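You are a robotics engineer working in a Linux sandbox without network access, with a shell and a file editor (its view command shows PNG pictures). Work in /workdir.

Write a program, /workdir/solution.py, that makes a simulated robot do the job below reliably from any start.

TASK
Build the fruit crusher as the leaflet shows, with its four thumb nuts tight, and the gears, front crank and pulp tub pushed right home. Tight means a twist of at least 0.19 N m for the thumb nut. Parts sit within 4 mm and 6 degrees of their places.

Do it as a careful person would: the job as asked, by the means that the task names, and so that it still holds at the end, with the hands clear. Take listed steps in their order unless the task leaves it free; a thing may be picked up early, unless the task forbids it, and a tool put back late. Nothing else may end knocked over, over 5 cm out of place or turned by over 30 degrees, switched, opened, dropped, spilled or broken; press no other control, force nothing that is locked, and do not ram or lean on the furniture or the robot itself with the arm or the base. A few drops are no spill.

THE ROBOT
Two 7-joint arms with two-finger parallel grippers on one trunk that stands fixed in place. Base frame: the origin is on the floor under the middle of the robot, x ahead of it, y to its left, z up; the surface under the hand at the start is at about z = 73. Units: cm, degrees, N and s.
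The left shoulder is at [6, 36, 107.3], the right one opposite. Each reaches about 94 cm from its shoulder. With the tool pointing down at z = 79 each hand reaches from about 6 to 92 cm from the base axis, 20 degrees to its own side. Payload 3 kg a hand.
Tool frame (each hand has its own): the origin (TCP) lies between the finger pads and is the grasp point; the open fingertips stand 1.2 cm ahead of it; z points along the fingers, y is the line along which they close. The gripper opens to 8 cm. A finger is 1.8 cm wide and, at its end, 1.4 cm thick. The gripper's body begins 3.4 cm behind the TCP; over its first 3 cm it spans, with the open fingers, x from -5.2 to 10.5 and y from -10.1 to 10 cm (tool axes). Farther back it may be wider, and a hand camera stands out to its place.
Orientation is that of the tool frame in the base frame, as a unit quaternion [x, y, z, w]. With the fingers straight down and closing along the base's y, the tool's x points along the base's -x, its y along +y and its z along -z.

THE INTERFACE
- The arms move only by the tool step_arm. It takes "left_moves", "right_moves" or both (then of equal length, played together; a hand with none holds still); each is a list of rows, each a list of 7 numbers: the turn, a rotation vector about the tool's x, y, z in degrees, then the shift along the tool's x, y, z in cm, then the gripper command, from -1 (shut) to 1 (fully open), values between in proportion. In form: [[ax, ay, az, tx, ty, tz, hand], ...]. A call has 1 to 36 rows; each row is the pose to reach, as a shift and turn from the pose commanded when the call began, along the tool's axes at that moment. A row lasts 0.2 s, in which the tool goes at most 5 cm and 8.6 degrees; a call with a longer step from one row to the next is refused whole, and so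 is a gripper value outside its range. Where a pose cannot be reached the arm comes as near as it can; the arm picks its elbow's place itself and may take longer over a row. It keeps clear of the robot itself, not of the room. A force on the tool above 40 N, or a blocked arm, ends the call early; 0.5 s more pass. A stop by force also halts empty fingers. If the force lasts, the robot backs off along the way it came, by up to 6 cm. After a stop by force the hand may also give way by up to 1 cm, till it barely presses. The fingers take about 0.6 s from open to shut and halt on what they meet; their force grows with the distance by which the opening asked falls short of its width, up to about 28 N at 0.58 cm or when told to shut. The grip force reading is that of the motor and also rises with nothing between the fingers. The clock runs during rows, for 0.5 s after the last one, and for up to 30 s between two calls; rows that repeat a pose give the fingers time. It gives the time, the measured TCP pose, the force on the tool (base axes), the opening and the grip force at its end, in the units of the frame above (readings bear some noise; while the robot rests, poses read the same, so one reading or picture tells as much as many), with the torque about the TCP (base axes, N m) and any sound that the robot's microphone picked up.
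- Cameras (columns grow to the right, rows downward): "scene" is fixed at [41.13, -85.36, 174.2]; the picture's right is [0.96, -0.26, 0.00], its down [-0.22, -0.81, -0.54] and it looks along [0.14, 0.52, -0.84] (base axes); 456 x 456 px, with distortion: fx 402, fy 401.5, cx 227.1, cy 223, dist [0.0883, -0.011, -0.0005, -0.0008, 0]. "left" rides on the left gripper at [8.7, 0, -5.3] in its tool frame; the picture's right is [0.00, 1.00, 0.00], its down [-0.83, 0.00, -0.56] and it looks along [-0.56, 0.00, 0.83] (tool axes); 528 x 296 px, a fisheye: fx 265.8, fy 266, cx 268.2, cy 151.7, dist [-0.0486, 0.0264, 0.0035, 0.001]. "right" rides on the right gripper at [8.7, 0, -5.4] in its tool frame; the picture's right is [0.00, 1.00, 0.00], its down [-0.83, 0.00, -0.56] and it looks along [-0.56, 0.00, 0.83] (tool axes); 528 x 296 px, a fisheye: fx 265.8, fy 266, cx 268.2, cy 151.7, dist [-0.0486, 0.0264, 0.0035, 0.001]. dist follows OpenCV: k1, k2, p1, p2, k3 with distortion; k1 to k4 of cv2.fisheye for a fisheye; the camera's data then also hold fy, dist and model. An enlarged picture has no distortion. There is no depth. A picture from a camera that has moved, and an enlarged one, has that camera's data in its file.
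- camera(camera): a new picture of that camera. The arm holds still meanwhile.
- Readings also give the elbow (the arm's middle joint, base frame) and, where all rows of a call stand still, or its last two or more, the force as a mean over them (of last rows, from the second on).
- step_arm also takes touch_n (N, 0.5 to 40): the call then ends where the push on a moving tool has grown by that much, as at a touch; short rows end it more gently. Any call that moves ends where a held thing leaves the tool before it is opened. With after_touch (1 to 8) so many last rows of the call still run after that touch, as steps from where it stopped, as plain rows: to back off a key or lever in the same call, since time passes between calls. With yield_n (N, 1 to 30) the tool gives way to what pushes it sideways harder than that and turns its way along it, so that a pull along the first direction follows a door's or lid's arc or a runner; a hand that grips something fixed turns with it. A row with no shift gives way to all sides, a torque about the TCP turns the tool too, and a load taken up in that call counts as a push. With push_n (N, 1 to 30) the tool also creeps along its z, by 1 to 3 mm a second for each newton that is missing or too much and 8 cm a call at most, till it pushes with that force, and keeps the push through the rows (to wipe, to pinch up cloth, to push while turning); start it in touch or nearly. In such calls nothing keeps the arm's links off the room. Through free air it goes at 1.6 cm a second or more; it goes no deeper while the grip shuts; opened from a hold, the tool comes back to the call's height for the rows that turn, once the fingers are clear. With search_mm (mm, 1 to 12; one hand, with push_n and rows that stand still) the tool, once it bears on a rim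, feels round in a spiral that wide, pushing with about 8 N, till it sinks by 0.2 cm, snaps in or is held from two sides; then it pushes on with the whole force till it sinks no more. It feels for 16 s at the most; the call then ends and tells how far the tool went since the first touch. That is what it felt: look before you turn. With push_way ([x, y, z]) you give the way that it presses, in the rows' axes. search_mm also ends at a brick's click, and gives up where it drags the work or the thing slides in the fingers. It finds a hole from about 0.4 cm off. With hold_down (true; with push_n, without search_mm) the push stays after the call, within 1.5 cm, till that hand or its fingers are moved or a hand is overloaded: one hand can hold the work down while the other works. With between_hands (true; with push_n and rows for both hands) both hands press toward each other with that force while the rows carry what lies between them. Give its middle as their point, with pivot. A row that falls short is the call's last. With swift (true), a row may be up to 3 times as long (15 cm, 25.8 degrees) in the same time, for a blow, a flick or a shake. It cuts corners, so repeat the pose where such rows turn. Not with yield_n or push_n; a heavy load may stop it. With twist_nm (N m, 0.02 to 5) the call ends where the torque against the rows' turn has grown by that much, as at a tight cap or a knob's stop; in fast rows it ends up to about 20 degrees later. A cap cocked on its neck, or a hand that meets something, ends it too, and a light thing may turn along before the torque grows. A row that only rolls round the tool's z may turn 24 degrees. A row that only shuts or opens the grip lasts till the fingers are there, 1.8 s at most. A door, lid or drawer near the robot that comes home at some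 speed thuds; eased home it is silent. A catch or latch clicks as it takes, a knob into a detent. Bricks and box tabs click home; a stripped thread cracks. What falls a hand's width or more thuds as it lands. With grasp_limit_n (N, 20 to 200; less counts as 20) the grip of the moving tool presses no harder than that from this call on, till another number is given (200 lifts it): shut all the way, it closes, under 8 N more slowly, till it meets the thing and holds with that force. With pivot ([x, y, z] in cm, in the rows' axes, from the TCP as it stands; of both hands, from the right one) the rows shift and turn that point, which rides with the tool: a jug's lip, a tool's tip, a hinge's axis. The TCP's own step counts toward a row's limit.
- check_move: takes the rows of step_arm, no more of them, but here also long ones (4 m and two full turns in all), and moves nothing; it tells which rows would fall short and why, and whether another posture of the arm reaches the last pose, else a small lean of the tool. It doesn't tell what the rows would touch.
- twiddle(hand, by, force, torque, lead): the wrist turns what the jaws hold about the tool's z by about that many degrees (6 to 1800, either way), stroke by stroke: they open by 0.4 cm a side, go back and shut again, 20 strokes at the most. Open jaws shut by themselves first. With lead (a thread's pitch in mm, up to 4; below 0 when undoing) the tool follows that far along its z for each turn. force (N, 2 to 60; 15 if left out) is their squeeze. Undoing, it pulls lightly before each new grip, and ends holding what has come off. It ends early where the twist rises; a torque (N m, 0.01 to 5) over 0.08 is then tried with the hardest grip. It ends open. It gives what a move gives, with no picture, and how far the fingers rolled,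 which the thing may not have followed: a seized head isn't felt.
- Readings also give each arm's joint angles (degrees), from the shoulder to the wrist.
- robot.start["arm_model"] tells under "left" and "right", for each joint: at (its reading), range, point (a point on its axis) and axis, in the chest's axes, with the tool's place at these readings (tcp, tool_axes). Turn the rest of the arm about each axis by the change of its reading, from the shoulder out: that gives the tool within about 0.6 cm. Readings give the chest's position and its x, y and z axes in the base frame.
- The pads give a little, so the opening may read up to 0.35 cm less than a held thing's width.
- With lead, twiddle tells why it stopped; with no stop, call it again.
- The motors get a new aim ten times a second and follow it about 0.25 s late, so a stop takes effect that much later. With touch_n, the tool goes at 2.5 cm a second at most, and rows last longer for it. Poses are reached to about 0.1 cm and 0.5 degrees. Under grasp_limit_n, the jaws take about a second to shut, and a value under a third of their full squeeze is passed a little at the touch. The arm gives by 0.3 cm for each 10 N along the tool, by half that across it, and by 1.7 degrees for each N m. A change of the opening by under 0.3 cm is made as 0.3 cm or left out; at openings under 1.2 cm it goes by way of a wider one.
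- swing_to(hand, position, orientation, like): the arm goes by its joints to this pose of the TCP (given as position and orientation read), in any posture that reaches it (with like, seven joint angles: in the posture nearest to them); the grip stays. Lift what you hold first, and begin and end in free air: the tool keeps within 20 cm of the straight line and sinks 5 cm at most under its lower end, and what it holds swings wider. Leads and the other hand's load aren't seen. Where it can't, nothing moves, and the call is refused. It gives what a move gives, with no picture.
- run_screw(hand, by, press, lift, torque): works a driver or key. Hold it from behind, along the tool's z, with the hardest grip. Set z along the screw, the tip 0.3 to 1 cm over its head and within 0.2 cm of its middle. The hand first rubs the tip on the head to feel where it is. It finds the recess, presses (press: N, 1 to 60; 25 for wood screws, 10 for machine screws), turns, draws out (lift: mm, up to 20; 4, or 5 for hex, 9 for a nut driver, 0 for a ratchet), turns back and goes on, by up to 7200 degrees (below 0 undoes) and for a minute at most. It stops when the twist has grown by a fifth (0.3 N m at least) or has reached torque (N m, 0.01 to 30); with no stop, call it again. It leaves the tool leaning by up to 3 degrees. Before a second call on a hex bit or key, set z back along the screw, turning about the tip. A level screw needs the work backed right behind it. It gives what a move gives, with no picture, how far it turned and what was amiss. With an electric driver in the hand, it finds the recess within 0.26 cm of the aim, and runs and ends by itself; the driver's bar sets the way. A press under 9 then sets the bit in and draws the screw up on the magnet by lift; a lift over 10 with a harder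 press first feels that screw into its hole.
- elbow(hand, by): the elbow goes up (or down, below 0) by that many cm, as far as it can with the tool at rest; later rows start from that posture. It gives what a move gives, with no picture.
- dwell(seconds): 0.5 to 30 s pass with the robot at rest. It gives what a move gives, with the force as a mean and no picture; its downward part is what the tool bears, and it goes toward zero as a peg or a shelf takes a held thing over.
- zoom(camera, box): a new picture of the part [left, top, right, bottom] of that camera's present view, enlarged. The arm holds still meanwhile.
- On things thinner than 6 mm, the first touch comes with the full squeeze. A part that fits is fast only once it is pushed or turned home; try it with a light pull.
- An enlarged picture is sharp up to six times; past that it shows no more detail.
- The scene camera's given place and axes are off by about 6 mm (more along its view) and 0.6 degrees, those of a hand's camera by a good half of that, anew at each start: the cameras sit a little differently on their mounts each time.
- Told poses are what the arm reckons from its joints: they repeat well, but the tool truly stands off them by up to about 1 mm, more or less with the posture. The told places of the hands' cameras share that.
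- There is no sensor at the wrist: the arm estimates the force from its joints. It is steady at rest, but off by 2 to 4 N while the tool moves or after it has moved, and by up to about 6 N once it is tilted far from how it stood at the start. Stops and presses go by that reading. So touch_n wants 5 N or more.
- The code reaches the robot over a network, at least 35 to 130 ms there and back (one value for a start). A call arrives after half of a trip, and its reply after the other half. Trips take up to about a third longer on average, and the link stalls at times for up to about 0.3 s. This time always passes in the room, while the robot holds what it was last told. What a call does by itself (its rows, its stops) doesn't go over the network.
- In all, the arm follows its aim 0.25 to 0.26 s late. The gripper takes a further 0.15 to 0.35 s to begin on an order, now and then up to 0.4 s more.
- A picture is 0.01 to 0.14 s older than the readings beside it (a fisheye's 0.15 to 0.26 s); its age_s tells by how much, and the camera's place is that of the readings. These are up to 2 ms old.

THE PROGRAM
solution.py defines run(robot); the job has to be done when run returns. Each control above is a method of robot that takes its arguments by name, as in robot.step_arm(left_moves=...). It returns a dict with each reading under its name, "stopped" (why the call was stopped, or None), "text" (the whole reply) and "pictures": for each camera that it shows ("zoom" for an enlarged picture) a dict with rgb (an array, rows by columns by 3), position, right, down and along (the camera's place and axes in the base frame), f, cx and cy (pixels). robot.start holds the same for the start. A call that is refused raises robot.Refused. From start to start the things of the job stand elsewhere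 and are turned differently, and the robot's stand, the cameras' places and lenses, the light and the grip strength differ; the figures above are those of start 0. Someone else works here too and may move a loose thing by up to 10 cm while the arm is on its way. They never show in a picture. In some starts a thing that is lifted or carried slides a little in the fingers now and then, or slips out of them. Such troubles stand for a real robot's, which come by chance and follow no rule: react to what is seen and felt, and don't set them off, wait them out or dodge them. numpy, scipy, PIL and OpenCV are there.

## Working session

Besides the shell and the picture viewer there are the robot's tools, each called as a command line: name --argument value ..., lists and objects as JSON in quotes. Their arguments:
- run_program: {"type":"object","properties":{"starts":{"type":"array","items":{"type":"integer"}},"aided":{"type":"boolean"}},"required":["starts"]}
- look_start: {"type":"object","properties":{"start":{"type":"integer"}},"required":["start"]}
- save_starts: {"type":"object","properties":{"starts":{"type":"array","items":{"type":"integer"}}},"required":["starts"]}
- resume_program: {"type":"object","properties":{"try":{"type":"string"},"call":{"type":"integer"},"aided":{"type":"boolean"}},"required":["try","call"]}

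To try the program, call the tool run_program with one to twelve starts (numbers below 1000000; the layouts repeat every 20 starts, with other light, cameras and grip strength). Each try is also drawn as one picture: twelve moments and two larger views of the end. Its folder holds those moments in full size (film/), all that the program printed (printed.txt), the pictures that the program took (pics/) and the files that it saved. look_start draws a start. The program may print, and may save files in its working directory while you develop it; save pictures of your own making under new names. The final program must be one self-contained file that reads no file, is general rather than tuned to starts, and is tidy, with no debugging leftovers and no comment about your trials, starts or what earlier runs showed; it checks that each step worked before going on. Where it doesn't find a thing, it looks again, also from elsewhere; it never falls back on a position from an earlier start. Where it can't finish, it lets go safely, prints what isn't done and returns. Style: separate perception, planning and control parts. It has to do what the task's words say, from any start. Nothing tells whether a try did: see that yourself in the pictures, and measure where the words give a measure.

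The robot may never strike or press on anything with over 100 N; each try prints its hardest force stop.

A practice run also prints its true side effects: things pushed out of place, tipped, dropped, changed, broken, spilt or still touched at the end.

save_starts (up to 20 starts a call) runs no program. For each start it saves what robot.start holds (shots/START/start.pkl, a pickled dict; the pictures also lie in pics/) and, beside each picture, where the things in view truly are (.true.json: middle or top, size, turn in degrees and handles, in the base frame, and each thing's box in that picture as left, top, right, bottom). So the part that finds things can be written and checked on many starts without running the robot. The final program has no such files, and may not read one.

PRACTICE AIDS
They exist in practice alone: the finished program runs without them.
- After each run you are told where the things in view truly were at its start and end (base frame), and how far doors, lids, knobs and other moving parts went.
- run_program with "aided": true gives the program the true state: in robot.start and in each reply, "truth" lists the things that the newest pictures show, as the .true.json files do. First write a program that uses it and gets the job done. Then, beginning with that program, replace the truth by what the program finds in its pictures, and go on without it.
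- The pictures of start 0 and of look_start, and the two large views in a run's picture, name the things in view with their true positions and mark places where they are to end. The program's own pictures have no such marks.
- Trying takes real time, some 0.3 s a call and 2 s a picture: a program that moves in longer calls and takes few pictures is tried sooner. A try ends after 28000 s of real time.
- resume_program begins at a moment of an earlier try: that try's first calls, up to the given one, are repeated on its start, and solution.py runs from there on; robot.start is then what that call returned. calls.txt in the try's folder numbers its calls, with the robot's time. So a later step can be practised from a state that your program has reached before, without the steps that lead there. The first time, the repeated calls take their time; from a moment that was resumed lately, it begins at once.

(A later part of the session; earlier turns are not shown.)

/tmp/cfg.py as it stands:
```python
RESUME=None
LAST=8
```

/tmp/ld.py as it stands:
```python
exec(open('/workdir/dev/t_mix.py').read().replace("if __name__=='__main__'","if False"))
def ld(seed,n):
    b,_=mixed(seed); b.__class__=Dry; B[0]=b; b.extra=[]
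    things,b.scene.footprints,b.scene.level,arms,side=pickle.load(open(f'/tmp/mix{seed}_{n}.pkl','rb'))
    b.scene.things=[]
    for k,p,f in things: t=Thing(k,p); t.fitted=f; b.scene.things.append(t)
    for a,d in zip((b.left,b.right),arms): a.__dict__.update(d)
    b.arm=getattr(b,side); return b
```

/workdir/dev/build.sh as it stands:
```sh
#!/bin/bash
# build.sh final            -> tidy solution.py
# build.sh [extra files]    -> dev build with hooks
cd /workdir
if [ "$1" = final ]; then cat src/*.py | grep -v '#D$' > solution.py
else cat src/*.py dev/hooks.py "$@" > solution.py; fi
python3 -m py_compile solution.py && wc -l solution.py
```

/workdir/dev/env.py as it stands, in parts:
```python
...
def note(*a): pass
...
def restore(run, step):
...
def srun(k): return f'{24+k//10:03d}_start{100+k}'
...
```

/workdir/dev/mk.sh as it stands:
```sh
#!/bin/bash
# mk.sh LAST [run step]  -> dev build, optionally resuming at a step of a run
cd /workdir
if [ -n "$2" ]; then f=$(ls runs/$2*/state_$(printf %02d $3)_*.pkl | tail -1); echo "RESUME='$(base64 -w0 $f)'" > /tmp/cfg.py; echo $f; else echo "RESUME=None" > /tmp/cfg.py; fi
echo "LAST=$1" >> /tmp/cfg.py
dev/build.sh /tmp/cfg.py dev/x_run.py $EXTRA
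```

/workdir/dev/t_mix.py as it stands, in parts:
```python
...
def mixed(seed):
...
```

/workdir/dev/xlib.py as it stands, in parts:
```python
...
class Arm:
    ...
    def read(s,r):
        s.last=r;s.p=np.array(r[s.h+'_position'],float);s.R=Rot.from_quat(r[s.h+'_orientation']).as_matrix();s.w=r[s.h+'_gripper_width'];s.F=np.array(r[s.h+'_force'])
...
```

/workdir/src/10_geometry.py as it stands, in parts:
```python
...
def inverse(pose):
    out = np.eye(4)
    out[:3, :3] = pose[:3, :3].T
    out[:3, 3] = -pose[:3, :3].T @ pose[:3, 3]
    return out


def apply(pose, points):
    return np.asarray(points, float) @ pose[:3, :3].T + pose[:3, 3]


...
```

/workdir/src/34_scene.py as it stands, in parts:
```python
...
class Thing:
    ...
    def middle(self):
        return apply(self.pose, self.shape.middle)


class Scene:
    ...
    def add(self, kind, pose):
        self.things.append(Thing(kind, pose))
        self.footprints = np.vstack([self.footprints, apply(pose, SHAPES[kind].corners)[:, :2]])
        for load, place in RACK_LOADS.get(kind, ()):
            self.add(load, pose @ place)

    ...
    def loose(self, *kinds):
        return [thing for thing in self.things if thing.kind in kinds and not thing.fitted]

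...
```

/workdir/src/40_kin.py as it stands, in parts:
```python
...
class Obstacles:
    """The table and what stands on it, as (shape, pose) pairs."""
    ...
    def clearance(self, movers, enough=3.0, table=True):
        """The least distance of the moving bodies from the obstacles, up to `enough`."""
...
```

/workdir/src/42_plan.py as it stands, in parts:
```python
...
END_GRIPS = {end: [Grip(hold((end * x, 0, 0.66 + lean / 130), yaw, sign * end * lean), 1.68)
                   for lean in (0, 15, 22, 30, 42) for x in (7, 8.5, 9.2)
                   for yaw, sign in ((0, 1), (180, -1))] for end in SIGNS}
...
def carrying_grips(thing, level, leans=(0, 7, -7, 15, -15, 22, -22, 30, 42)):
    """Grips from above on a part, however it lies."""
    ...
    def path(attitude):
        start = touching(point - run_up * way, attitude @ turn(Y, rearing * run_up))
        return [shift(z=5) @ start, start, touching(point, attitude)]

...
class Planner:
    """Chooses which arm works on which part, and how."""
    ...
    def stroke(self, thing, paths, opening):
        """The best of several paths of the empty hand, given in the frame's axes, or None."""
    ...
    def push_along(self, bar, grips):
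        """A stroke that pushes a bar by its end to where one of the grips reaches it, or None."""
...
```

```bash
cd /workdir && cat /tmp/m2.txt /tmp/m3.txt | grep -aE "hit|shoulder|END|unreach" | grep -v FAIL | sed -E 's/\[jump[^]]*\],?//g' | cut -c1-170 | head -50; cat /tmp/m2.txt /tmp/m3.txt | grep FAIL | wc -l; cat /tmp/m2.txt /tmp/m3.txt | wc -l
```

```text
101 (65, -15) 43s 4blo:L3.1>,R2.3>,[unreach 1/19END],[unreach 1/1END],L4.0~,R-1.9
118 (50, -10) 39s 4blo:L3.7~,R-0.3 16dow:[hit -0.1@0/8]
124 (75, -15) 65s 2blo:L0.0,[unreach 2/17END],[unreach 1/8]
132 (75, -15) 35s 2blo:L-0.9,[unreach 2/19END],[unreach 1/8]
138 (45, -5) 44s 15cra:L6.1,[det 5 0],sR0.6 16dow:[hit -0.1@0/8]
140 (45, -5) 46s 4blo:R4.1~,[unreach 1/22],R1.7
141 (50, -10) 54s 8bar:L2.3>,L6.0,[shoulder -2.9] 16dow:[hit -0.1@0/8]
151 (55, -10) 19s 16dow:[hit -0.1@0/8]
161 (65, -25) 28s 8bar:R2.8>,[unreach 3/5END],R3.4~,R0.5
174 (50, -10) 33s 16dow:[hit -0.1@0/8]
181 (60, -25) 34s 3blo:R4.8,[unreach 2/16]
208 (75, -15) 37s 2blo:R2.4,[unreach 1/12]
217 (55, -10) 29s 16dow:[hit -0.1@0/8]
220 (60, -20) 81s 8bar:L7.0~,[unreach 4/18END],[unreach 9/35],R3.6
232 (45, -5) 60s 16dow:[hit -0.1@0/8]
248 (55, -5) 40s 1blo:L-0.8,[unreach 1/21], 3blo:L3.2~,R-2.4
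249 (55, -10) 19s 16dow:[hit -0.1@0/8]
250 (50, -10) 34s 16dow:[hit -0.1@0/8]
269 (45, -25) 46s 7bar:L8.4,[det 5 0],[det 5 0] 8bar:R1.2>,[unreach 3/5END],R2.0>,[unreach 5/14],R7.1 18tub:L2.3,[det 0 7],sL1.6
283 (45, -10) 19s 15cra:L7.1,[det 5 0],[unreach 2/17],sR0.6
12
200
```

```bash
cd /workdir && cat > /tmp/t9.py <<'EOF'
exec(open('/tmp/ld.py').read())
ims=[]
for seed in (107,122,146,159,215,225,294):
    b,src=mixed(seed); F=inverse(b.scene.frame)
    out=[(round(min(np.linalg.norm((t.middle-a.kinematics.shoulder)[:2]) for a in (b.left,b.right))),apply(F,t.middle)[:2].round().tolist()) for t in b.scene.loose('block') if apply(F,t.middle)[0]>10]
    print(seed,FRAMES[src[0]],out)
for k in range(20):
    b=restore(srun(k),1); F=inverse(b.scene.frame); leaf=b.scene.loose('leaflet')[0]
    out=[(round(min(np.linalg.norm((t.middle-a.kinematics.shoulder)[:2]) for a in (b.left,b.right))),apply(F,t.middle)[:2].round().tolist(),round(float(Obstacles(0,[(leaf.shape,leaf.pose)]).clearance([(t.shape,t.pose)],20,False)))) for t in b.scene.loose('block') if apply(F,t.middle)[0]>10]
    if out: print('real',k,FRAMES[k],out)
EOF
python3 /tmp/t9.py
```

```text
107 (45, -10) [(57, [14.0, -4.0]), (67, [19.0, 8.0])]
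122 (75, -15) [(94, [19.0, 16.0])]
146 (75, -15) [(96, [23.0, 25.0])]
159 (75, -15) [(99, [26.0, 7.0])]
215 (75, -15) [(89, [15.0, 10.0])]
225 (75, -15) [(80, [11.0, -15.0])]
294 (45, -10) [(56, [14.0, -6.0]), (67, [19.0, 8.0])]
real 0 (60, -20) [(77, [14.0, 20.0], 20)]
real 3 (60, -10) [(74, [18.0, 28.0], 20)]
real 7 (50, -10) [(68, [18.0, 18.0], 20)]
real 12 (45, -5) [(62, [17.0, -4.0], 3), (67, [19.0, 8.0], 15)]
real 16 (60, -5) [(81, [23.0, 16.0], 19), (76, [15.0, 10.0], 12)]
real 18 (45, -25) [(59, [15.0, 12.0], 14)]
```

```bash
cd /workdir && cat > dev/x_along.py <<'EOF'


_next, _stroke, _done = Planner.next_action, Planner.stroke, set()
def _forced(self, kind, way_in):
    if kind == "bar":
        for bar in sorted(self.scene.loose("bar"), key=lambda t: -t.middle[0]):
            if id(bar) not in _done:
                _done.add(id(bar))
                for grips in (carrying_grips(bar, self.scene.level), END_GRIPS[1] + END_GRIPS[-1]):
                    if stroke := self.push_along(bar, grips):
                        note('FORCED along', (stroke.path[2] - stroke.path[1])[:3, 3])
                        return stroke
    return _next(self, kind, way_in)
def _lifted(self, thing, paths, opening):
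    if thing.kind == "crank" and opening == 3.4:
        note('FORCED lift'); paths = paths[3:]
    return _stroke(self, thing, paths, opening)
Planner.next_action, Planner.stroke = _forced, _lifted
EOF
EXTRA=dev/x_along.py dev/mk.sh 18
```

```text
2646 solution.py
```

run_program --starts '[270,276,282,279]' --aided true

```text
start 270: the program ran to its end; ended at 2246 s after 803 calls; force stops 0; side effects: none; picture: runs/053_start270/film.png
truly, at the start (base frame, cm): bearing block middle [45.8, 46.9, 74.3], turned 55.0 degrees; bearing block middle [51.2, 28.9, 74.3], turned 49.0 degrees; bearing block middle [44.4, 31.7, 74.3], turned -9.0 degrees; bearing block middle [38.2, 10.9, 74.3], turned 81.0 degrees; fluted roller middle [52.5, -34.7, 76.6], turned 8.0 degrees; gear middle [37.3, -40.6, 77.1], turned -2.0 degrees; keeper bar middle [34.4, -11.7, 73.5], turned -1.0 degrees; fluted roller middle [60.8, -33.5, 76.6], turned -172.0 degrees; gear middle [37.2, -46.0, 77.1], turned -2.0 degrees; keeper bar middle [40.5, -7.8, 73.5], turned -166.0 degrees; crank middle [40.4, -28.6, 74.1], turned -17.0 degrees; hopper middle [67.7, 35.2, 76.9], turned -120.0 degrees; pulp tub middle [53.6, 17.6, 75.5], turned -96.0 degrees; thumb nut middle [32.7, 37.1, 74.6], turned -94.0 degrees; thumb nut middle [38.4, 29.0, 74.6], turned -21.0 degrees; thumb nut middle [41.4, 23.8, 74.6], turned -146.0 degrees
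truly, at the end (base frame, cm): bearing block middle [52.4, -10.6, 84.2], turned -90.0 degrees; bearing block middle [52.4, 0.6, 84.2], turned -90.0 degrees; bearing block middle [57.6, 0.6, 84.2], turned -90.0 degrees; bearing block middle [57.6, -10.6, 84.2], turned 90.0 degrees; fluted roller middle [52.4, -6.6, 84.5], turned 0.0 degrees; gear middle [57.7, -12.6, 84.5], turned 180.0 degrees; keeper bar middle [55.1, 0.6, 86.0], turned -90.0 degrees; fluted roller middle [57.7, -6.6, 84.5], turned 180.0 degrees; keeper bar middle [55.0, -10.7, 86.0], turned 90.0 degrees; crank middle [52.2, -17.2, 81.0], turned 177.0 degrees; hopper middle [55.0, -5.0, 91.4], turned -90.0 degrees; pulp tub middle [53.4, -4.9, 77.1], turned -90.0 degrees; thumb nut middle [63.5, 0.6, 88.1], turned -109.0 degrees; thumb nut middle [46.5, 0.6, 88.1], turned -31.0 degrees; thumb nut middle [63.5, -10.6, 88.1], turned 146.0 degrees; thumb nut middle [46.5, -10.6, 88.1], turned -87.0 degrees
rear left bearing block: the part slipped out of the fingers
front left bearing block: the part slipped out of the fingers
crank: the part slipped out of the fingers
BUILT

start 276: the program ran to its end; ended at 1931 s after 620 calls; force stops 0; side effects: none; picture: runs/053_start276/film.png
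truly, at the start (base frame, cm): bearing block middle [52.4, 36.2, 74.3], turned -61.0 degrees; bearing block middle [44.0, 10.6, 74.3], turned 78.0 degrees; bearing block middle [83.3, 11.5, 74.3], turned -74.0 degrees; bearing block middle [74.8, 4.7, 74.3], turned 177.0 degrees; fluted roller middle [57.5, -31.6, 76.6], turned -4.0 degrees; gear middle [42.0, -42.2, 77.1], turned 36.0 degrees; keeper bar middle [38.8, -0.2, 73.5], turned 5.0 degrees; fluted roller middle [65.8, -32.2, 76.6], turned 176.0 degrees; gear middle [45.1, -46.5, 77.1], turned 36.0 degrees; keeper bar middle [43.8, -7.4, 73.5], turned -2.0 degrees; crank middle [46.6, -25.5, 74.1], turned 15.0 degrees; hopper middle [69.8, 39.5, 76.9], turned -19.0 degrees; pulp tub middle [61.7, 18.3, 75.5], turned -89.0 degrees; thumb nut middle [37.6, 33.6, 74.6], turned 17.0 degrees; thumb nut middle [48.7, 22.2, 74.6], turned -55.0 degrees; thumb nut middle [53.1, 8.7, 74.6], turned -105.0 degrees
truly, at the end (base frame, cm): bearing block middle [62.6, 0.6, 84.2], turned -90.0 degrees; bearing block middle [57.4, 0.6, 84.2], turned 90.0 degrees; bearing block middle [62.6, -10.6, 84.2], turned -90.0 degrees; bearing block middle [57.4, -10.6, 84.2], turned 90.0 degrees; fluted roller middle [62.5, -6.6, 84.5], turned 0.0 degrees; gear middle [62.5, -12.6, 84.5], turned 0.0 degrees; keeper bar middle [60.0, 0.6, 86.0], turned 90.0 degrees; fluted roller middle [57.4, -6.6, 84.5], turned 180.0 degrees; gear middle [57.4, -12.6, 84.5], turned 180.0 degrees; keeper bar middle [60.1, -10.6, 86.0], turned 89.0 degrees; crank middle [57.5, -17.2, 81.0], turned 1.0 degrees; hopper middle [60.0, -5.0, 91.4], turned -90.0 degrees; pulp tub middle [58.4, -5.2, 77.1], turned -90.0 degrees; thumb nut middle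 [68.5, 0.6, 88.1], turned 12.0 degrees; thumb nut middle [51.5, 0.6, 88.1], turned -77.0 degrees; thumb nut middle [51.5, -10.6, 88.1], turned -123.0 degrees
BUILT

start 282: the program ran to its end; ended at 2221 s after 772 calls; force stops 0; side effects: none; picture: runs/053_start282/film.png
truly, at the start (base frame, cm): bearing block middle [36.8, 22.3, 74.3], turned 168.0 degrees; bearing block middle [33.6, 31.0, 74.3], turned 153.0 degrees; bearing block middle [32.6, 14.0, 74.3], turned 113.0 degrees; bearing block middle [46.3, 2.4, 74.3], turned 129.0 degrees; fluted roller middle [44.3, -34.2, 76.6], turned -10.0 degrees; gear middle [42.1, -51.2, 77.1], turned -10.0 degrees; keeper bar middle [24.5, -9.2, 73.5], turned -175.0 degrees; fluted roller middle [52.6, -35.6, 76.6], turned 170.0 degrees; gear middle [41.2, -56.5, 77.1], turned -10.0 degrees; keeper bar middle [29.7, -10.2, 73.5], turned -7.0 degrees; crank middle [31.6, -39.3, 74.1], turned 15.0 degrees; hopper middle [49.3, 38.4, 76.9], turned -178.0 degrees; pulp tub middle [54.6, 11.4, 75.5], turned -91.0 degrees; thumb nut middle [25.3, 28.9, 74.6], turned 177.0 degrees; thumb nut middle [26.2, 22.3, 74.6], turned 86.0 degrees; thumb nut middle [35.9, 5.8, 74.6], turned -10.0 degrees
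truly, at the end (base frame, cm): bearing block middle [42.4, -4.4, 84.2], turned 90.0 degrees; bearing block middle [47.6, -4.4, 84.2], turned 90.0 degrees; bearing block middle [47.6, -15.6, 84.2], turned 90.0 degrees; bearing block middle [42.4, -15.6, 84.2], turned 90.0 degrees; fluted roller middle [42.4, -11.6, 84.5], turned 180.0 degrees; gear middle [47.5, -17.6, 84.5], turned 0.0 degrees; keeper bar middle [45.0, -4.4, 86.0], turned -90.0 degrees; fluted roller middle [47.5, -11.6, 84.5], turned 0.0 degrees; keeper bar middle [45.0, -15.6, 86.0], turned -90.0 degrees; crank middle [42.4, -22.2, 81.0], turned 7.0 degrees; hopper middle [45.0, -10.0, 91.4], turned -90.0 degrees; pulp tub middle [43.4, -10.1, 77.1], turned -90.0 degrees; thumb nut middle [53.5, -15.6, 88.1], turned 177.0 degrees; thumb nut middle [36.5, -15.6, 88.1], turned 68.0 degrees; thumb nut middle [53.5, -4.4, 88.1], turned -10.0 degrees; thumb nut middle [36.5, -4.4, 88.1], turned -123.0 degrees
rear left thumb nut: the jaws missed the nut
BUILT

start 279: the program ran to its end; ended at 1988 s after 615 calls; force stops 0; side effects: none; picture: runs/053_start279/film.png
truly, at the start (base frame, cm): bearing block middle [46.8, 20.8, 74.3], turned 124.0 degrees; bearing block middle [62.9, 1.8, 74.3], turned 132.0 degrees; bearing block middle [53.4, -11.6, 74.3], turned 165.0 degrees; bearing block middle [65.0, 8.2, 74.3], turned -127.0 degrees; fluted roller middle [64.9, -58.7, 76.6], turned -11.0 degrees; gear middle [47.2, -58.2, 77.1], turned -10.0 degrees; keeper bar middle [43.7, -26.9, 73.5], turned -6.0 degrees; fluted roller middle [73.1, -60.3, 76.6], turned 169.0 degrees; gear middle [46.2, -63.5, 77.1], turned -10.0 degrees; keeper bar middle [48.8,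 -19.8, 73.5], turned 3.0 degrees; crank middle [46.4, -43.6, 74.1], turned 15.0 degrees; hopper middle [81.6, 12.2, 76.9], turned -102.0 degrees; pulp tub middle [73.1, -8.8, 75.5], turned -102.0 degrees; thumb nut middle [54.4, 12.7, 74.6], turned -78.0 degrees; thumb nut middle [47.9, 13.8, 74.6], turned -81.0 degrees; thumb nut middle [54.7, 4.4, 74.6], turned -73.0 degrees
truly, at the end (base frame, cm): bearing block middle [67.6, -19.4, 84.2], turned 90.0 degrees; bearing block middle [67.6, -30.6, 84.2], turned 90.0 degrees; bearing block middle [62.4, -30.6, 84.2], turned 90.0 degrees; bearing block middle [62.4, -19.4, 84.2], turned -90.0 degrees; fluted roller middle [67.5, -26.6, 84.5], turned 0.0 degrees; gear middle [67.5, -32.6, 84.5], turned 0.0 degrees; keeper bar middle [65.0, -19.4, 86.0], turned -90.0 degrees; fluted roller middle [62.4, -26.6, 84.5], turned 180.0 degrees; gear middle [62.4, -32.6, 84.5], turned 180.0 degrees; keeper bar middle [65.1, -30.6, 86.0], turned 90.0 degrees; crank middle [62.3, -37.2, 81.0], turned 177.0 degrees; hopper middle [65.1, -25.0, 91.4], turned -90.0 degrees; pulp tub middle [63.4, -25.2, 77.1], turned -90.0 degrees; thumb nut middle [56.5, -19.4, 88.1], turned -97.0 degrees; thumb nut middle [73.5, -19.4, 88.1], turned -76.0 degrees; thumb nut middle [73.5, -30.6, 88.1], turned 166.0 degrees
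BUILT
```

```bash
cd /workdir && ls runs | tail -8 && for f in runs/053_*/log.txt; do echo "== $f"; grep -a -A4 FORCED $f | cut -c1-220 | head -40; done
```

```text
051_start283
051_start284
052_start270
052_start275
053_start270
053_start276
053_start279
053_start282
== runs/053_start270/log.txt
[336 778s] FORCED along [-0.83  3.3  -0.01]
[336 778s] action Stroke right bar [40.48 -7.73 73.45] 1.18 DETOUR
[337 781s]   . step_arm r 13 [14.96 12.26 74.58  5.62 10.97  7.57 -1.  ]  p [ 41.69 -19.32  81.95] F [ 0.1 -0.4 -0.9] M [ 0.08 -0.16 -0.01] w 0.0 g 28.3 j [ 45   9 -16 163   7  -4   8] 
[338 784s]   . step_arm r 19 [ 0.02 -0.08 -0.12 -0.02 -0.07  7.56 -1.  ] {'touch_n': 10} p [ 43.25 -19.01  74.5 ] F [-0.9  0.4  2.2] M [ 0.03 -0.06 -0.08] w 0.0 g 28.3 j [ 31  27  -4 156   4 -14   9] 
[339 787s]   . step_arm r 12 [ 0.    0.03 -0.12 -0.    3.41 -0.06 -1.  ] {'touch_n': 15} p [ 42.39 -15.75  74.59] F [-1.3 -2.  -0.4] M [ 0.31 -0.3  -0.03] w 0.0 g 27.8 j [ 38  27  -5 154   8 -13  12] 
--
[343 792s] FORCED along [-0.07 -3.4   0.01]
[343 792s] action Stroke right bar [ 34.34 -11.59  73.5 ] 0.0 DETOUR
[344 794s]   . step_arm r 8 [ 1.63 11.96 15.17  2.14 17.95 -0.64 -1.  ]  p [34.51 -0.03 81.98] F [-1.   0.7  0.9] M [ 0.08 -0.13  0.09] w 0.0 g 28.1 j [ 86  18 -30 144  23  23  36] 
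[345 795s]   . elbow r 0  {'by': 30} p [34.52 -0.08 81.98] F [-0.7  0.3  0.3] M [ 0.07 -0.06  0.08] w 0.0 g 28.1 j [ 62  15 -10 145   7  21  48] 
[345 795s]     T right hand out of reach, approached as far as the arm can: row 1
--
[735 2325s] FORCED lift
[736 2328s]   . step_arm r 15 [-3.25 -1.35 99.9  -0.99  0.39  2.76 -0.15]  p [ 52.2  -20.29  89.63] F [ 2.  -2.2  2.3] M [0.23 0.24 0.05] w 3.4 g 0.1 j [-30  10  41 140  55  38 -25] 
[737 2330s]   . step_arm r 14 [ 1.67 -2.65 79.17 -0.45 -4.13  5.99 -0.15]  p [ 51.86 -19.77  82.32] F [ 1.1 -3.4  2.7] M [0.29 0.12 0.02] w 3.4 g 0.1 j [-23  22  36 139  56  26  49] 
[738 2331s]   . elbow r 0  {'by': 30} p [ 51.84 -19.75  82.33] F [ 1.8 -3.   1.7] M [0.27 0.14 0.  ] w 3.4 g 0.1 j [ -8  20  21 138  63  31  45] 
[738 2331s]     T right hand out of reach, approached as far as the arm can: row 1
== runs/053_start276/log.txt
[241 510s] FORCED along [-0.09 -3.4  -0.  ]
[241 510s] action Stroke right bar [43.76 -7.38 73.48] 0.032 DETOUR
[242 513s]   . step_arm r 17 [  9.04  21.29  92.39 -16.67  13.6   14.51  -1.  ]  p [44.09  4.19 82.1 ] F [-0.3 -0.4  0.8] M [ 0.01 -0.12 -0.04] w 0.0 g 27.2 j [ 50  25  -3 126   3  29  46] 
[243 516s]   . step_arm r 19 [-0.12 -0.11 -0.28  0.03  0.04  7.51 -1.  ] {'touch_n': 10} p [44.    4.23 74.63] F [-1.9 -0.7  0.4] M [ 0.13 -0.29  0.05] w 0.0 g 28.5 j [ 49  36  -2 123   3  21  46] 
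[244 519s]   . step_arm r 12 [-0.   -0.11  0.3  -0.03 -3.42  0.04 -1.  ] {'touch_n': 15} p [44.    0.87 74.58] F [-0.2  0.6 -0.6] M [ 0.05 -0.03 -0.04] w 0.0 g 28.4 j [ 46  33  -2 128   4  18  43] 
--
[248 523s] FORCED along [-0.29  3.39  0.  ]
[248 523s] action Stroke right bar [38.79 -0.22 73.46] 0.036 DETOUR
[249 525s]   . step_arm r 8 [  0.    -0.11  -6.44   3.82 -13.49  -0.03  -1.  ]  p [ 39.79 -11.76  82.03] F [-1.8 -0.4  0.2] M [-0.01 -0.37  0.17] w 0.0 g 28.1 j [ 41  10  -4 153   2  17  29] 
[250 527s]   . step_arm r 19 [ 0.1   0.35 -0.02  0.07 -0.03  7.44 -1.  ] {'touch_n': 10} p [ 39.77 -11.78  74.62] F [ 0.3 -0.7 -0.2] M [ 0.05 -0.03  0.08] w 0.0 g 28.1 j [ 37  24  -1 150   5   6  27] 
[251 531s]   . step_arm r 12 [ 0.24 -0.22 -0.02  0.    3.4   0.04 -1.  ] {'touch_n': 15} p [39.42 -8.4  74.59] F [-1.4 -1.2 -0.7] M [ 0.12 -0.34  0.06] w 0.0 g 28.1 j [ 43  26  -3 146   5   8  31] 
--
[549 1864s] FORCED lift
[550 1867s]   . step_arm r 15 [-7.38 -4.02 99.71 -0.26 -0.19  2.83 -0.15]  p [ 57.83 -20.67  89.32] F [-1.   0.8  0. ] M [-0.04 -0.26  0.07] w 3.4 g 0.0 j [ -8  17  16 129  56  46 -28] 
[551 1869s]   . step_arm r 14 [-2.8   2.38 79.95 -0.99 -3.88  5.73 -0.15]  p [ 58.05 -19.87  82.38] F [-1.2  0.9 -1. ] M [ 0.04 -0.16  0.12] w 3.4 g 0.0 j [ -3  27  12 126  66  44  41] 
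[552 1870s]   . step_arm r 11 [-0.11 -0.09 -0.24 -2.82  0.04  2.84 -0.15] {'touch_n': 10} p [ 58.07 -19.84  78.44] F [-0.3  0.1  0.1] M [0.04 0.01 0.33] w 3.4 g 0.0 j [ -3  33  12 123  68  42  36] 
[553 1873s]   . step_arm r 6 [ 0.14 -0.02  0.22 -0.06 -1.23  0.03 -0.15] {'touch_n': 10} p [ 56.9  -19.9   78.36] F [ 0.5  0.3 -0.6] M [ 0.16 -0.09  0.2 ] w 3.4 g 0.1 j [ -4  32  12 125  69  41  36] 
== runs/053_start279/log.txt
[230 480s] FORCED along [-0.22  3.39 -0.  ]
[230 480s] action Stroke right bar [ 48.79 -19.71  73.55] 0.194 DETOUR
[231 483s]   . step_arm r 15 [18.15 12.55 84.58 -1.48 14.82  9.01 -1.  ]  p [ 47.83 -31.4   81.98] F [0.5 0.3 1.2] M [-0.01  0.08 -0.18] w 0.0 g 29.1 j [  8  11  -2 158  -1  -2   4] 
[232 485s]   . step_arm r 19 [ 0.23 -0.05  0.11 -0.03 -0.02  7.54 -1.  ] {'touch_n': 10} p [ 49.46 -31.31  74.62] F [2.8 0.1 0.2] M [ 0.07  0.12 -0.1 ] w 0.0 g 29.3 j [  7  28  -1 151  -1 -11   4] 
[233 488s]   . step_arm r 12 [ 0.23 -0.05  0.11  0.04  3.42  0.02 -1.  ] {'touch_n': 15} p [ 49.22 -27.93  74.6 ] F [ 1.4 -0.6  0.9] M [ 0.01 -0.02 -0.36] w 0.0 g 29.6 j [ 16  28  -4 151   3 -11   7] 
--
[237 493s] FORCED along [ 0.37  3.38 -0.  ]
[237 493s] action Stroke right bar [ 43.73 -26.93  73.55] 1.27 DETOUR
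[238 495s]   . step_arm r 6 [ 0.79 11.93  9.65  5.69 -9.4  -1.33 -1.  ]  p [ 42.32 -38.52  82.13] F [ 0.  -0.3 -0.6] M [ 0.07 -0.05 -0.23] w 0.0 g 29.6 j [ 15   4 -18 162   6  13  -1] 
[239 497s]   . step_arm r 19 [-0.1   0.24  0.04 -0.06  0.09  7.52 -1.  ] {'touch_n': 10} p [ 42.42 -38.39  74.59] F [0.5 1.  1. ] M [ 0.16 -0.15 -0.36] w 0.0 g 29.7 j [  2  22   0 157  21   1 -14] 
[240 500s]   . step_arm r 12 [ 0.22 -0.13  0.04 -0.01  3.34 -0.01 -1.  ] {'touch_n': 15} p [ 42.85 -35.08  74.65] F [ 0.5 -0.4 -0.2] M [ 0.1  -0.02 -0.17] w 0.0 g 29.5 j [  8  22  -1 157  22   2  -9] 
--
[538 2001s] FORCED lift
[539 2004s]   . step_arm r 15 [-5.99 -4.6  99.47 -0.21 -0.99  2.68 -0.15]  p [ 63.25 -40.99  89.16] F [0.9 1.5 0.6] M [0.18 0.12 0.1 ] w 3.4 g 0.0 j [-24  26   9 113  42  62 -33] 
[540 2006s]   . step_arm r 14 [-2.36  2.57 80.53 -1.22 -3.43  5.66 -0.15]  p [ 63.85 -39.85  82.5 ] F [1.7 1.6 0.5] M [-0.01  0.2   0.2 ] w 3.4 g 0.1 j [-16  35   2 109  50  61  40] 
[541 2007s]   . step_arm r 10 [-0.3  -0.13 -0.12 -2.84  0.06  2.75 -0.15] {'touch_n': 10} p [ 63.91 -39.94  78.53] F [ 1.1  1.1 -0.7] M [0.2  0.1  0.06] w 3.4 g 0.0 j [-17  40   2 107  51  59  38] 
[542 2012s]   . step_arm r 9 [-0.21 -0.13  0.1  -0.06 -2.15  0.12 -0.15] {'touch_n': 10} p [ 61.82 -39.84  78.38] F [ 1.9  0.9 -1.2] M [0.17 0.23 0.07] w 3.4 g 0.1 j [-17  38   2 112  52  57  35] 
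== runs/053_start282/log.txt
[263 569s] FORCED along [ 1.66 13.3  -0.01]
[263 569s] action Stroke left bar [ 29.65 -10.16  73.45] 0.926 DETOUR
[264 575s]   . step_arm r 21 [  0.39  10.   149.89  56.43  18.89 -23.92  -0.57]  p [ 19.86 -75.93 111.58] F [-0.1 -1.9  0.1] M [0.32 0.12 0.02] w 1.69 g 0.1 j [ -4 -45 -54 134 -35  79  19] 
[265 575s]   . elbow r 0  {'by': 30} p [ 19.89 -75.92 111.55] F [-0.9 -1.6 -0.3] M [ 0.24 -0.04  0.  ] w 1.69 g 0.1 j [-38 -27 -29 136 -14  69   1] 
[265 575s]     T right hand out of reach, approached as far as the arm can: row 1
--
[273 597s] FORCED along [-0.27  3.39 -0.  ]
[273 597s] action Stroke left bar [24.43 -9.17 73.45] 0.036 DETOUR
[274 599s]   . step_arm l 8 [ -0.11  -0.   -11.94   2.99 -12.1   -0.    -1.  ]  p [ 25.34 -20.71  82.03] F [-1.   0.8  1.8] M [-0.02 -0.1  -0.14] w 0.0 g 18.0 j [ 44  34  27 115 -25  37  93] 
[275 601s]   . step_arm l 19 [ 0.22  0.12 -0.01 -0.   -0.06  7.46 -1.  ] {'touch_n': 10} p [ 25.27 -20.76  74.5 ] F [-0.7  1.9  1.5] M [-0.11 -0.15 -0.09] w 0.0 g 18.3 j [ 49  44  21 112 -30  30  96] 
[276 604s]   . step_arm l 12 [ 0.22  0.12 -0.13 -0.09  3.42 -0.05 -1.  ] {'touch_n': 15} p [ 25.17 -17.36  74.61] F [0.4 1.1 1.7] M [ 0.04 -0.05 -0.07] w 0.0 g 18.1 j [ 47  40  21 119 -30  26  96] 
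--
[701 2153s] FORCED lift
[702 2155s]   . step_arm r 6 [-0.13 14.7  -0.19  2.61 -1.51  8.8  -0.15]  p [ 43.84 -24.66  82.52] F [ 0.8 -2.5 -1.7] M [ 0.3   0.11 -0.03] w 3.38 g 0.1 j [  28    8  -11  154   60   24 -130] 
[703 2156s]   . step_arm r 11 [ 0.11  0.19  0.09  1.45 -0.    3.73 -0.15] {'touch_n': 10} p [ 43.87 -24.75  78.59] F [ 0.  -0.4 -1.7] M [0.09 0.02 0.03] w 3.38 g 0.1 j [  26   16   -8  150   71   23 -140] 
[704 2161s]   . step_arm r 9 [ 0.19  0.27  0.07  0.04  2.08  0.2  -0.15] {'touch_n': 10} p [ 41.8  -24.71  78.33] F [ 1.  -1.  -1.6] M [ 0.21  0.15 -0.15] w 3.38 g 0.0 j [  27   15   -7  153   75   21 -143] 
[705 2164s]   . step_arm r 1 [ 0.    0.    0.    0.    0.    0.   -0.45]  p [ 41.73 -24.75  78.31] F [-0.1 -0.4 -1.9] M [ 0.15  0.07 -0.14] w 2.23 g 0.8 j [  27   14   -7  153   76   21 -144] 
```

```bash
cd /workdir && cat dev/build.sh && ls dev src
```

```text
#!/bin/bash
# build.sh final            -> tidy solution.py
# build.sh [extra files]    -> dev build with hooks
cd /workdir
if [ "$1" = final ]; then cat src/*.py | grep -v '#D$' > solution.py
else cat src/*.py dev/hooks.py "$@" > solution.py; fi
python3 -m py_compile solution.py && wc -l solution.py
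dev:
build.sh
cL.npy
cR.npy
dry.sh
env.py
fake.py
final_2.py
hooks.py
lg.sh
m_frame.py
m_leaf.py
m_parts.py
m_roller.py
meas.py
mk.sh
mont.py
slips.py
sub.py
t_cal.py
t_cases.py
t_edge.py
t_fallen.py
t_fallen2.py
t_fallen3.py
t_fr.py
t_mem.py
t_mix.py
t_pads.py
t_stock.py
t_vessel.py
tile.py
tr.py
x_along.py
x_cal.py
x_rol.py
x_run.py
x_stress.py
x_survey.py
xlib.py

src:
10_geometry.py
20_models.py
30_view.py
32_fit.py
34_scene.py
40_kin.py
42_plan.py
50_control.py
55_handle.py
60_job.py
```

```bash
cd /workdir && for f in runs/053_*/log.txt; do echo "== $f"; grep -a -A40 FORCED $f | grep -a -E "FORCED|shoved|locate|inspect|Failure|retry|trouble" | cut -c1-200 | head -14; done; cat dev/x_along.py
```

```text
== runs/053_start270/log.txt
[336 778s] FORCED along [-0.83  3.3  -0.01]
[339 787s] shoved 0.04 [-1.3 -2.  -0.4] False
[343 791s] locate bar [-0.03 -0.19  0.03 -0.16 -0.03 -0.5 ] 0.896
[343 792s] FORCED along [-0.07 -3.4   0.01]
[347 800s] shoved 0.085 [-0.8  0.2  1.8] False
[351 804s] locate bar [ 0.04  0.2  -0.05  0.39 -0.26 -0.02] 0.81
[354 809s] locate bar [ 0.04 -0.04 -0.08  0.15 -0.02 -0.23] 0.976
[735 2325s] FORCED lift
[745 2345s] inspect crank [-2.55 -8.32 11.8  -0.11 91.51 -0.  ] 0.801
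[750 2355s] locate hopper [ 0.03 -0.02  0.02  0.12 -0.01 -0.1 ] 0.792
== runs/053_start276/log.txt
[241 510s] FORCED along [-0.09 -3.4  -0.  ]
[244 519s] shoved 0.057 [-0.2  0.6 -0.6] False
[248 523s] locate bar [ 0.03  0.12  0.09  0.49 -0.26  0.08] 0.831
[248 523s] FORCED along [-0.29  3.39  0.  ]
[251 531s] shoved 0.002 [-1.4 -1.2 -0.7] False
[255 535s] locate bar [ 0.01 -0.17  0.05  0.01  0.01 -0.36] 0.875
[258 539s] locate bar [ 0.07 -0.01 -0.07  0.23  0.03  0.08] 0.979
[549 1864s] FORCED lift
[558 1884s] inspect crank [-2.65 -8.25 11.59  0.48 88.48 -0.05] 0.767
[562 1891s] locate hopper [ 0.05  0.04 -0.01 -0.06 -0.09  0.01] 0.894
== runs/053_start279/log.txt
[230 480s] FORCED along [-0.22  3.39 -0.  ]
[233 488s] shoved 0.035 [ 1.4 -0.6  0.9] False
[237 493s] locate bar [-0.12 -0.23  0.1  -0.56  0.03 -0.9 ] 0.748
[237 493s] FORCED along [ 0.37  3.38 -0.  ]
[240 500s] shoved 0.001 [ 0.5 -0.4 -0.2] False
[244 504s] locate bar [-0.05 -0.11 -0.02 -0.3  -0.25 -0.02] 0.833
[247 508s] locate bar [-0.   -0.03  0.03  0.1  -0.05  0.1 ] 0.953
[538 2001s] FORCED lift
[547 2021s] inspect crank [-2.59 -8.33 11.69  0.31 90.74 -0.26] 0.713
[552 2032s] locate hopper [ 0.32 -0.25  0.11 -0.08 -0.52  0.04] 0.727
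== runs/053_start282/log.txt
[263 569s] FORCED along [ 1.66 13.3  -0.01]
[269 592s] shoved 0.018 [-1.2 -1.6  0.3] False
[273 596s] locate bar [-0.02 -0.1   0.05 -0.08  0.14 -0.08] 0.822
[273 597s] FORCED along [-0.27  3.39 -0.  ]
[276 604s] shoved 0.019 [0.4 1.1 1.7] False
[280 608s] locate bar [-0.02 -0.15  0.07 -0.35  0.05 -0.29] 0.833
[286 619s] locate bar [ 0.15 -0.02 -0.06  0.43 -0.08  0.44] 0.94
[701 2153s] FORCED lift
[709 2170s] inspect crank [-2.61 -8.24 11.63  1.88 89.49  0.52] 0.707
[714 2180s] locate hopper [ 0.02  0.03 -0.03 -0.05  0.07  0.  ] 0.88


_next, _stroke, _done = Planner.next_action, Planner.stroke, set()
def _forced(self, kind, way_in):
    if kind == "bar":
        for bar in sorted(self.scene.loose("bar"), key=lambda t: -t.middle[0]):
            if id(bar) not in _done:
                _done.add(id(bar))
                for grips in (carrying_grips(bar, self.scene.level), END_GRIPS[1] + END_GRIPS[-1]):
                    if stroke := self.push_along(bar, grips):
                        note('FORCED along', (stroke.path[2] - stroke.path[1])[:3, 3])
                        return stroke
    return _next(self, kind, way_in)
def _lifted(self, thing, paths, opening):
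    if thing.kind == "crank" and opening == 3.4:
        note('FORCED lift'); paths = paths[3:]
    return _stroke(self, thing, paths, opening)
Planner.next_action, Planner.stroke = _forced, _lifted
```

```bash
cd /workdir && dev/build.sh final && cp solution.py dev/final_3.py && diff dev/final_2.py dev/final_3.py; grep -n -E "note\(|show\(|#D" solution.py; awk 'length>104' solution.py | wc -l
```

```text
2526 solution.py
1569a1570,1581
>     def push_along(self, bar, grips):
>         """A stroke that pushes a bar by its end to where one of the grips reaches it, or None."""
>         for distance, end in itertools.product(range(3, 16, 2), SIGNS):
>             if self._frees(bar, end * X, distance, grips):
>                 way = unit(end * bar.pose[:3, 0] * [1, 1, 0])
>                 behind = [*(bar.middle - 11.6 * way)[:2], self.scene.level + 1.25]
>                 tools = [hold(behind, heading(way) + yaw, lean)
>                          for lean in SLIDING_LEANS for yaw in (90, 270)]
>                 if stroke := self._slide_by(bar, tools, (distance + 0.4) * way, 0):
>                     return stroke
>         return None
> 
1584,1586c1596,1600
<         grips = carrying_grips(bar, self.scene.level)
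<         return (self.push_aside(bar, grips) or self.draw_out(bar, grips)
<                 or self.push_aside(bar, END_GRIPS[1] + END_GRIPS[-1]))
---
>         grips, ends = carrying_grips(bar, self.scene.level), END_GRIPS[1] + END_GRIPS[-1]
>         stroke = self.push_aside(bar, grips) or self.draw_out(bar, grips)
>         if stroke or self.can_lift(bar, bar.pose, ends):
>             return stroke
>         return self.push_aside(bar, ends) or self.push_along(bar, ends)
2435,2436c2449,2450
<             paths = [[hold(point, yaw, lean) for point in (handles[0] + 4 * Z, *handles)]
<                      for yaw, lean in ((90, -20), (270, 35), (270, 45))]
---
>             paths = [[hold(point + lift * Z, yaw, lean) for point in (handles[0] + 4 * Z, *handles)]
>                      for lift in (0, 0.55) for yaw, lean in ((90, -20), (270, 35), (270, 45))]
0
```

```bash
cd /workdir && cmp solution.py dev/final_3.py && echo same; free -m | head -2; df -h /workdir | tail -1
```

```text
same
               total        used        free      shared  buff/cache   available
Mem:            3984         280        3757          13         140        3704
/dev/vda        252G  3.2G   78G   4% /
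```

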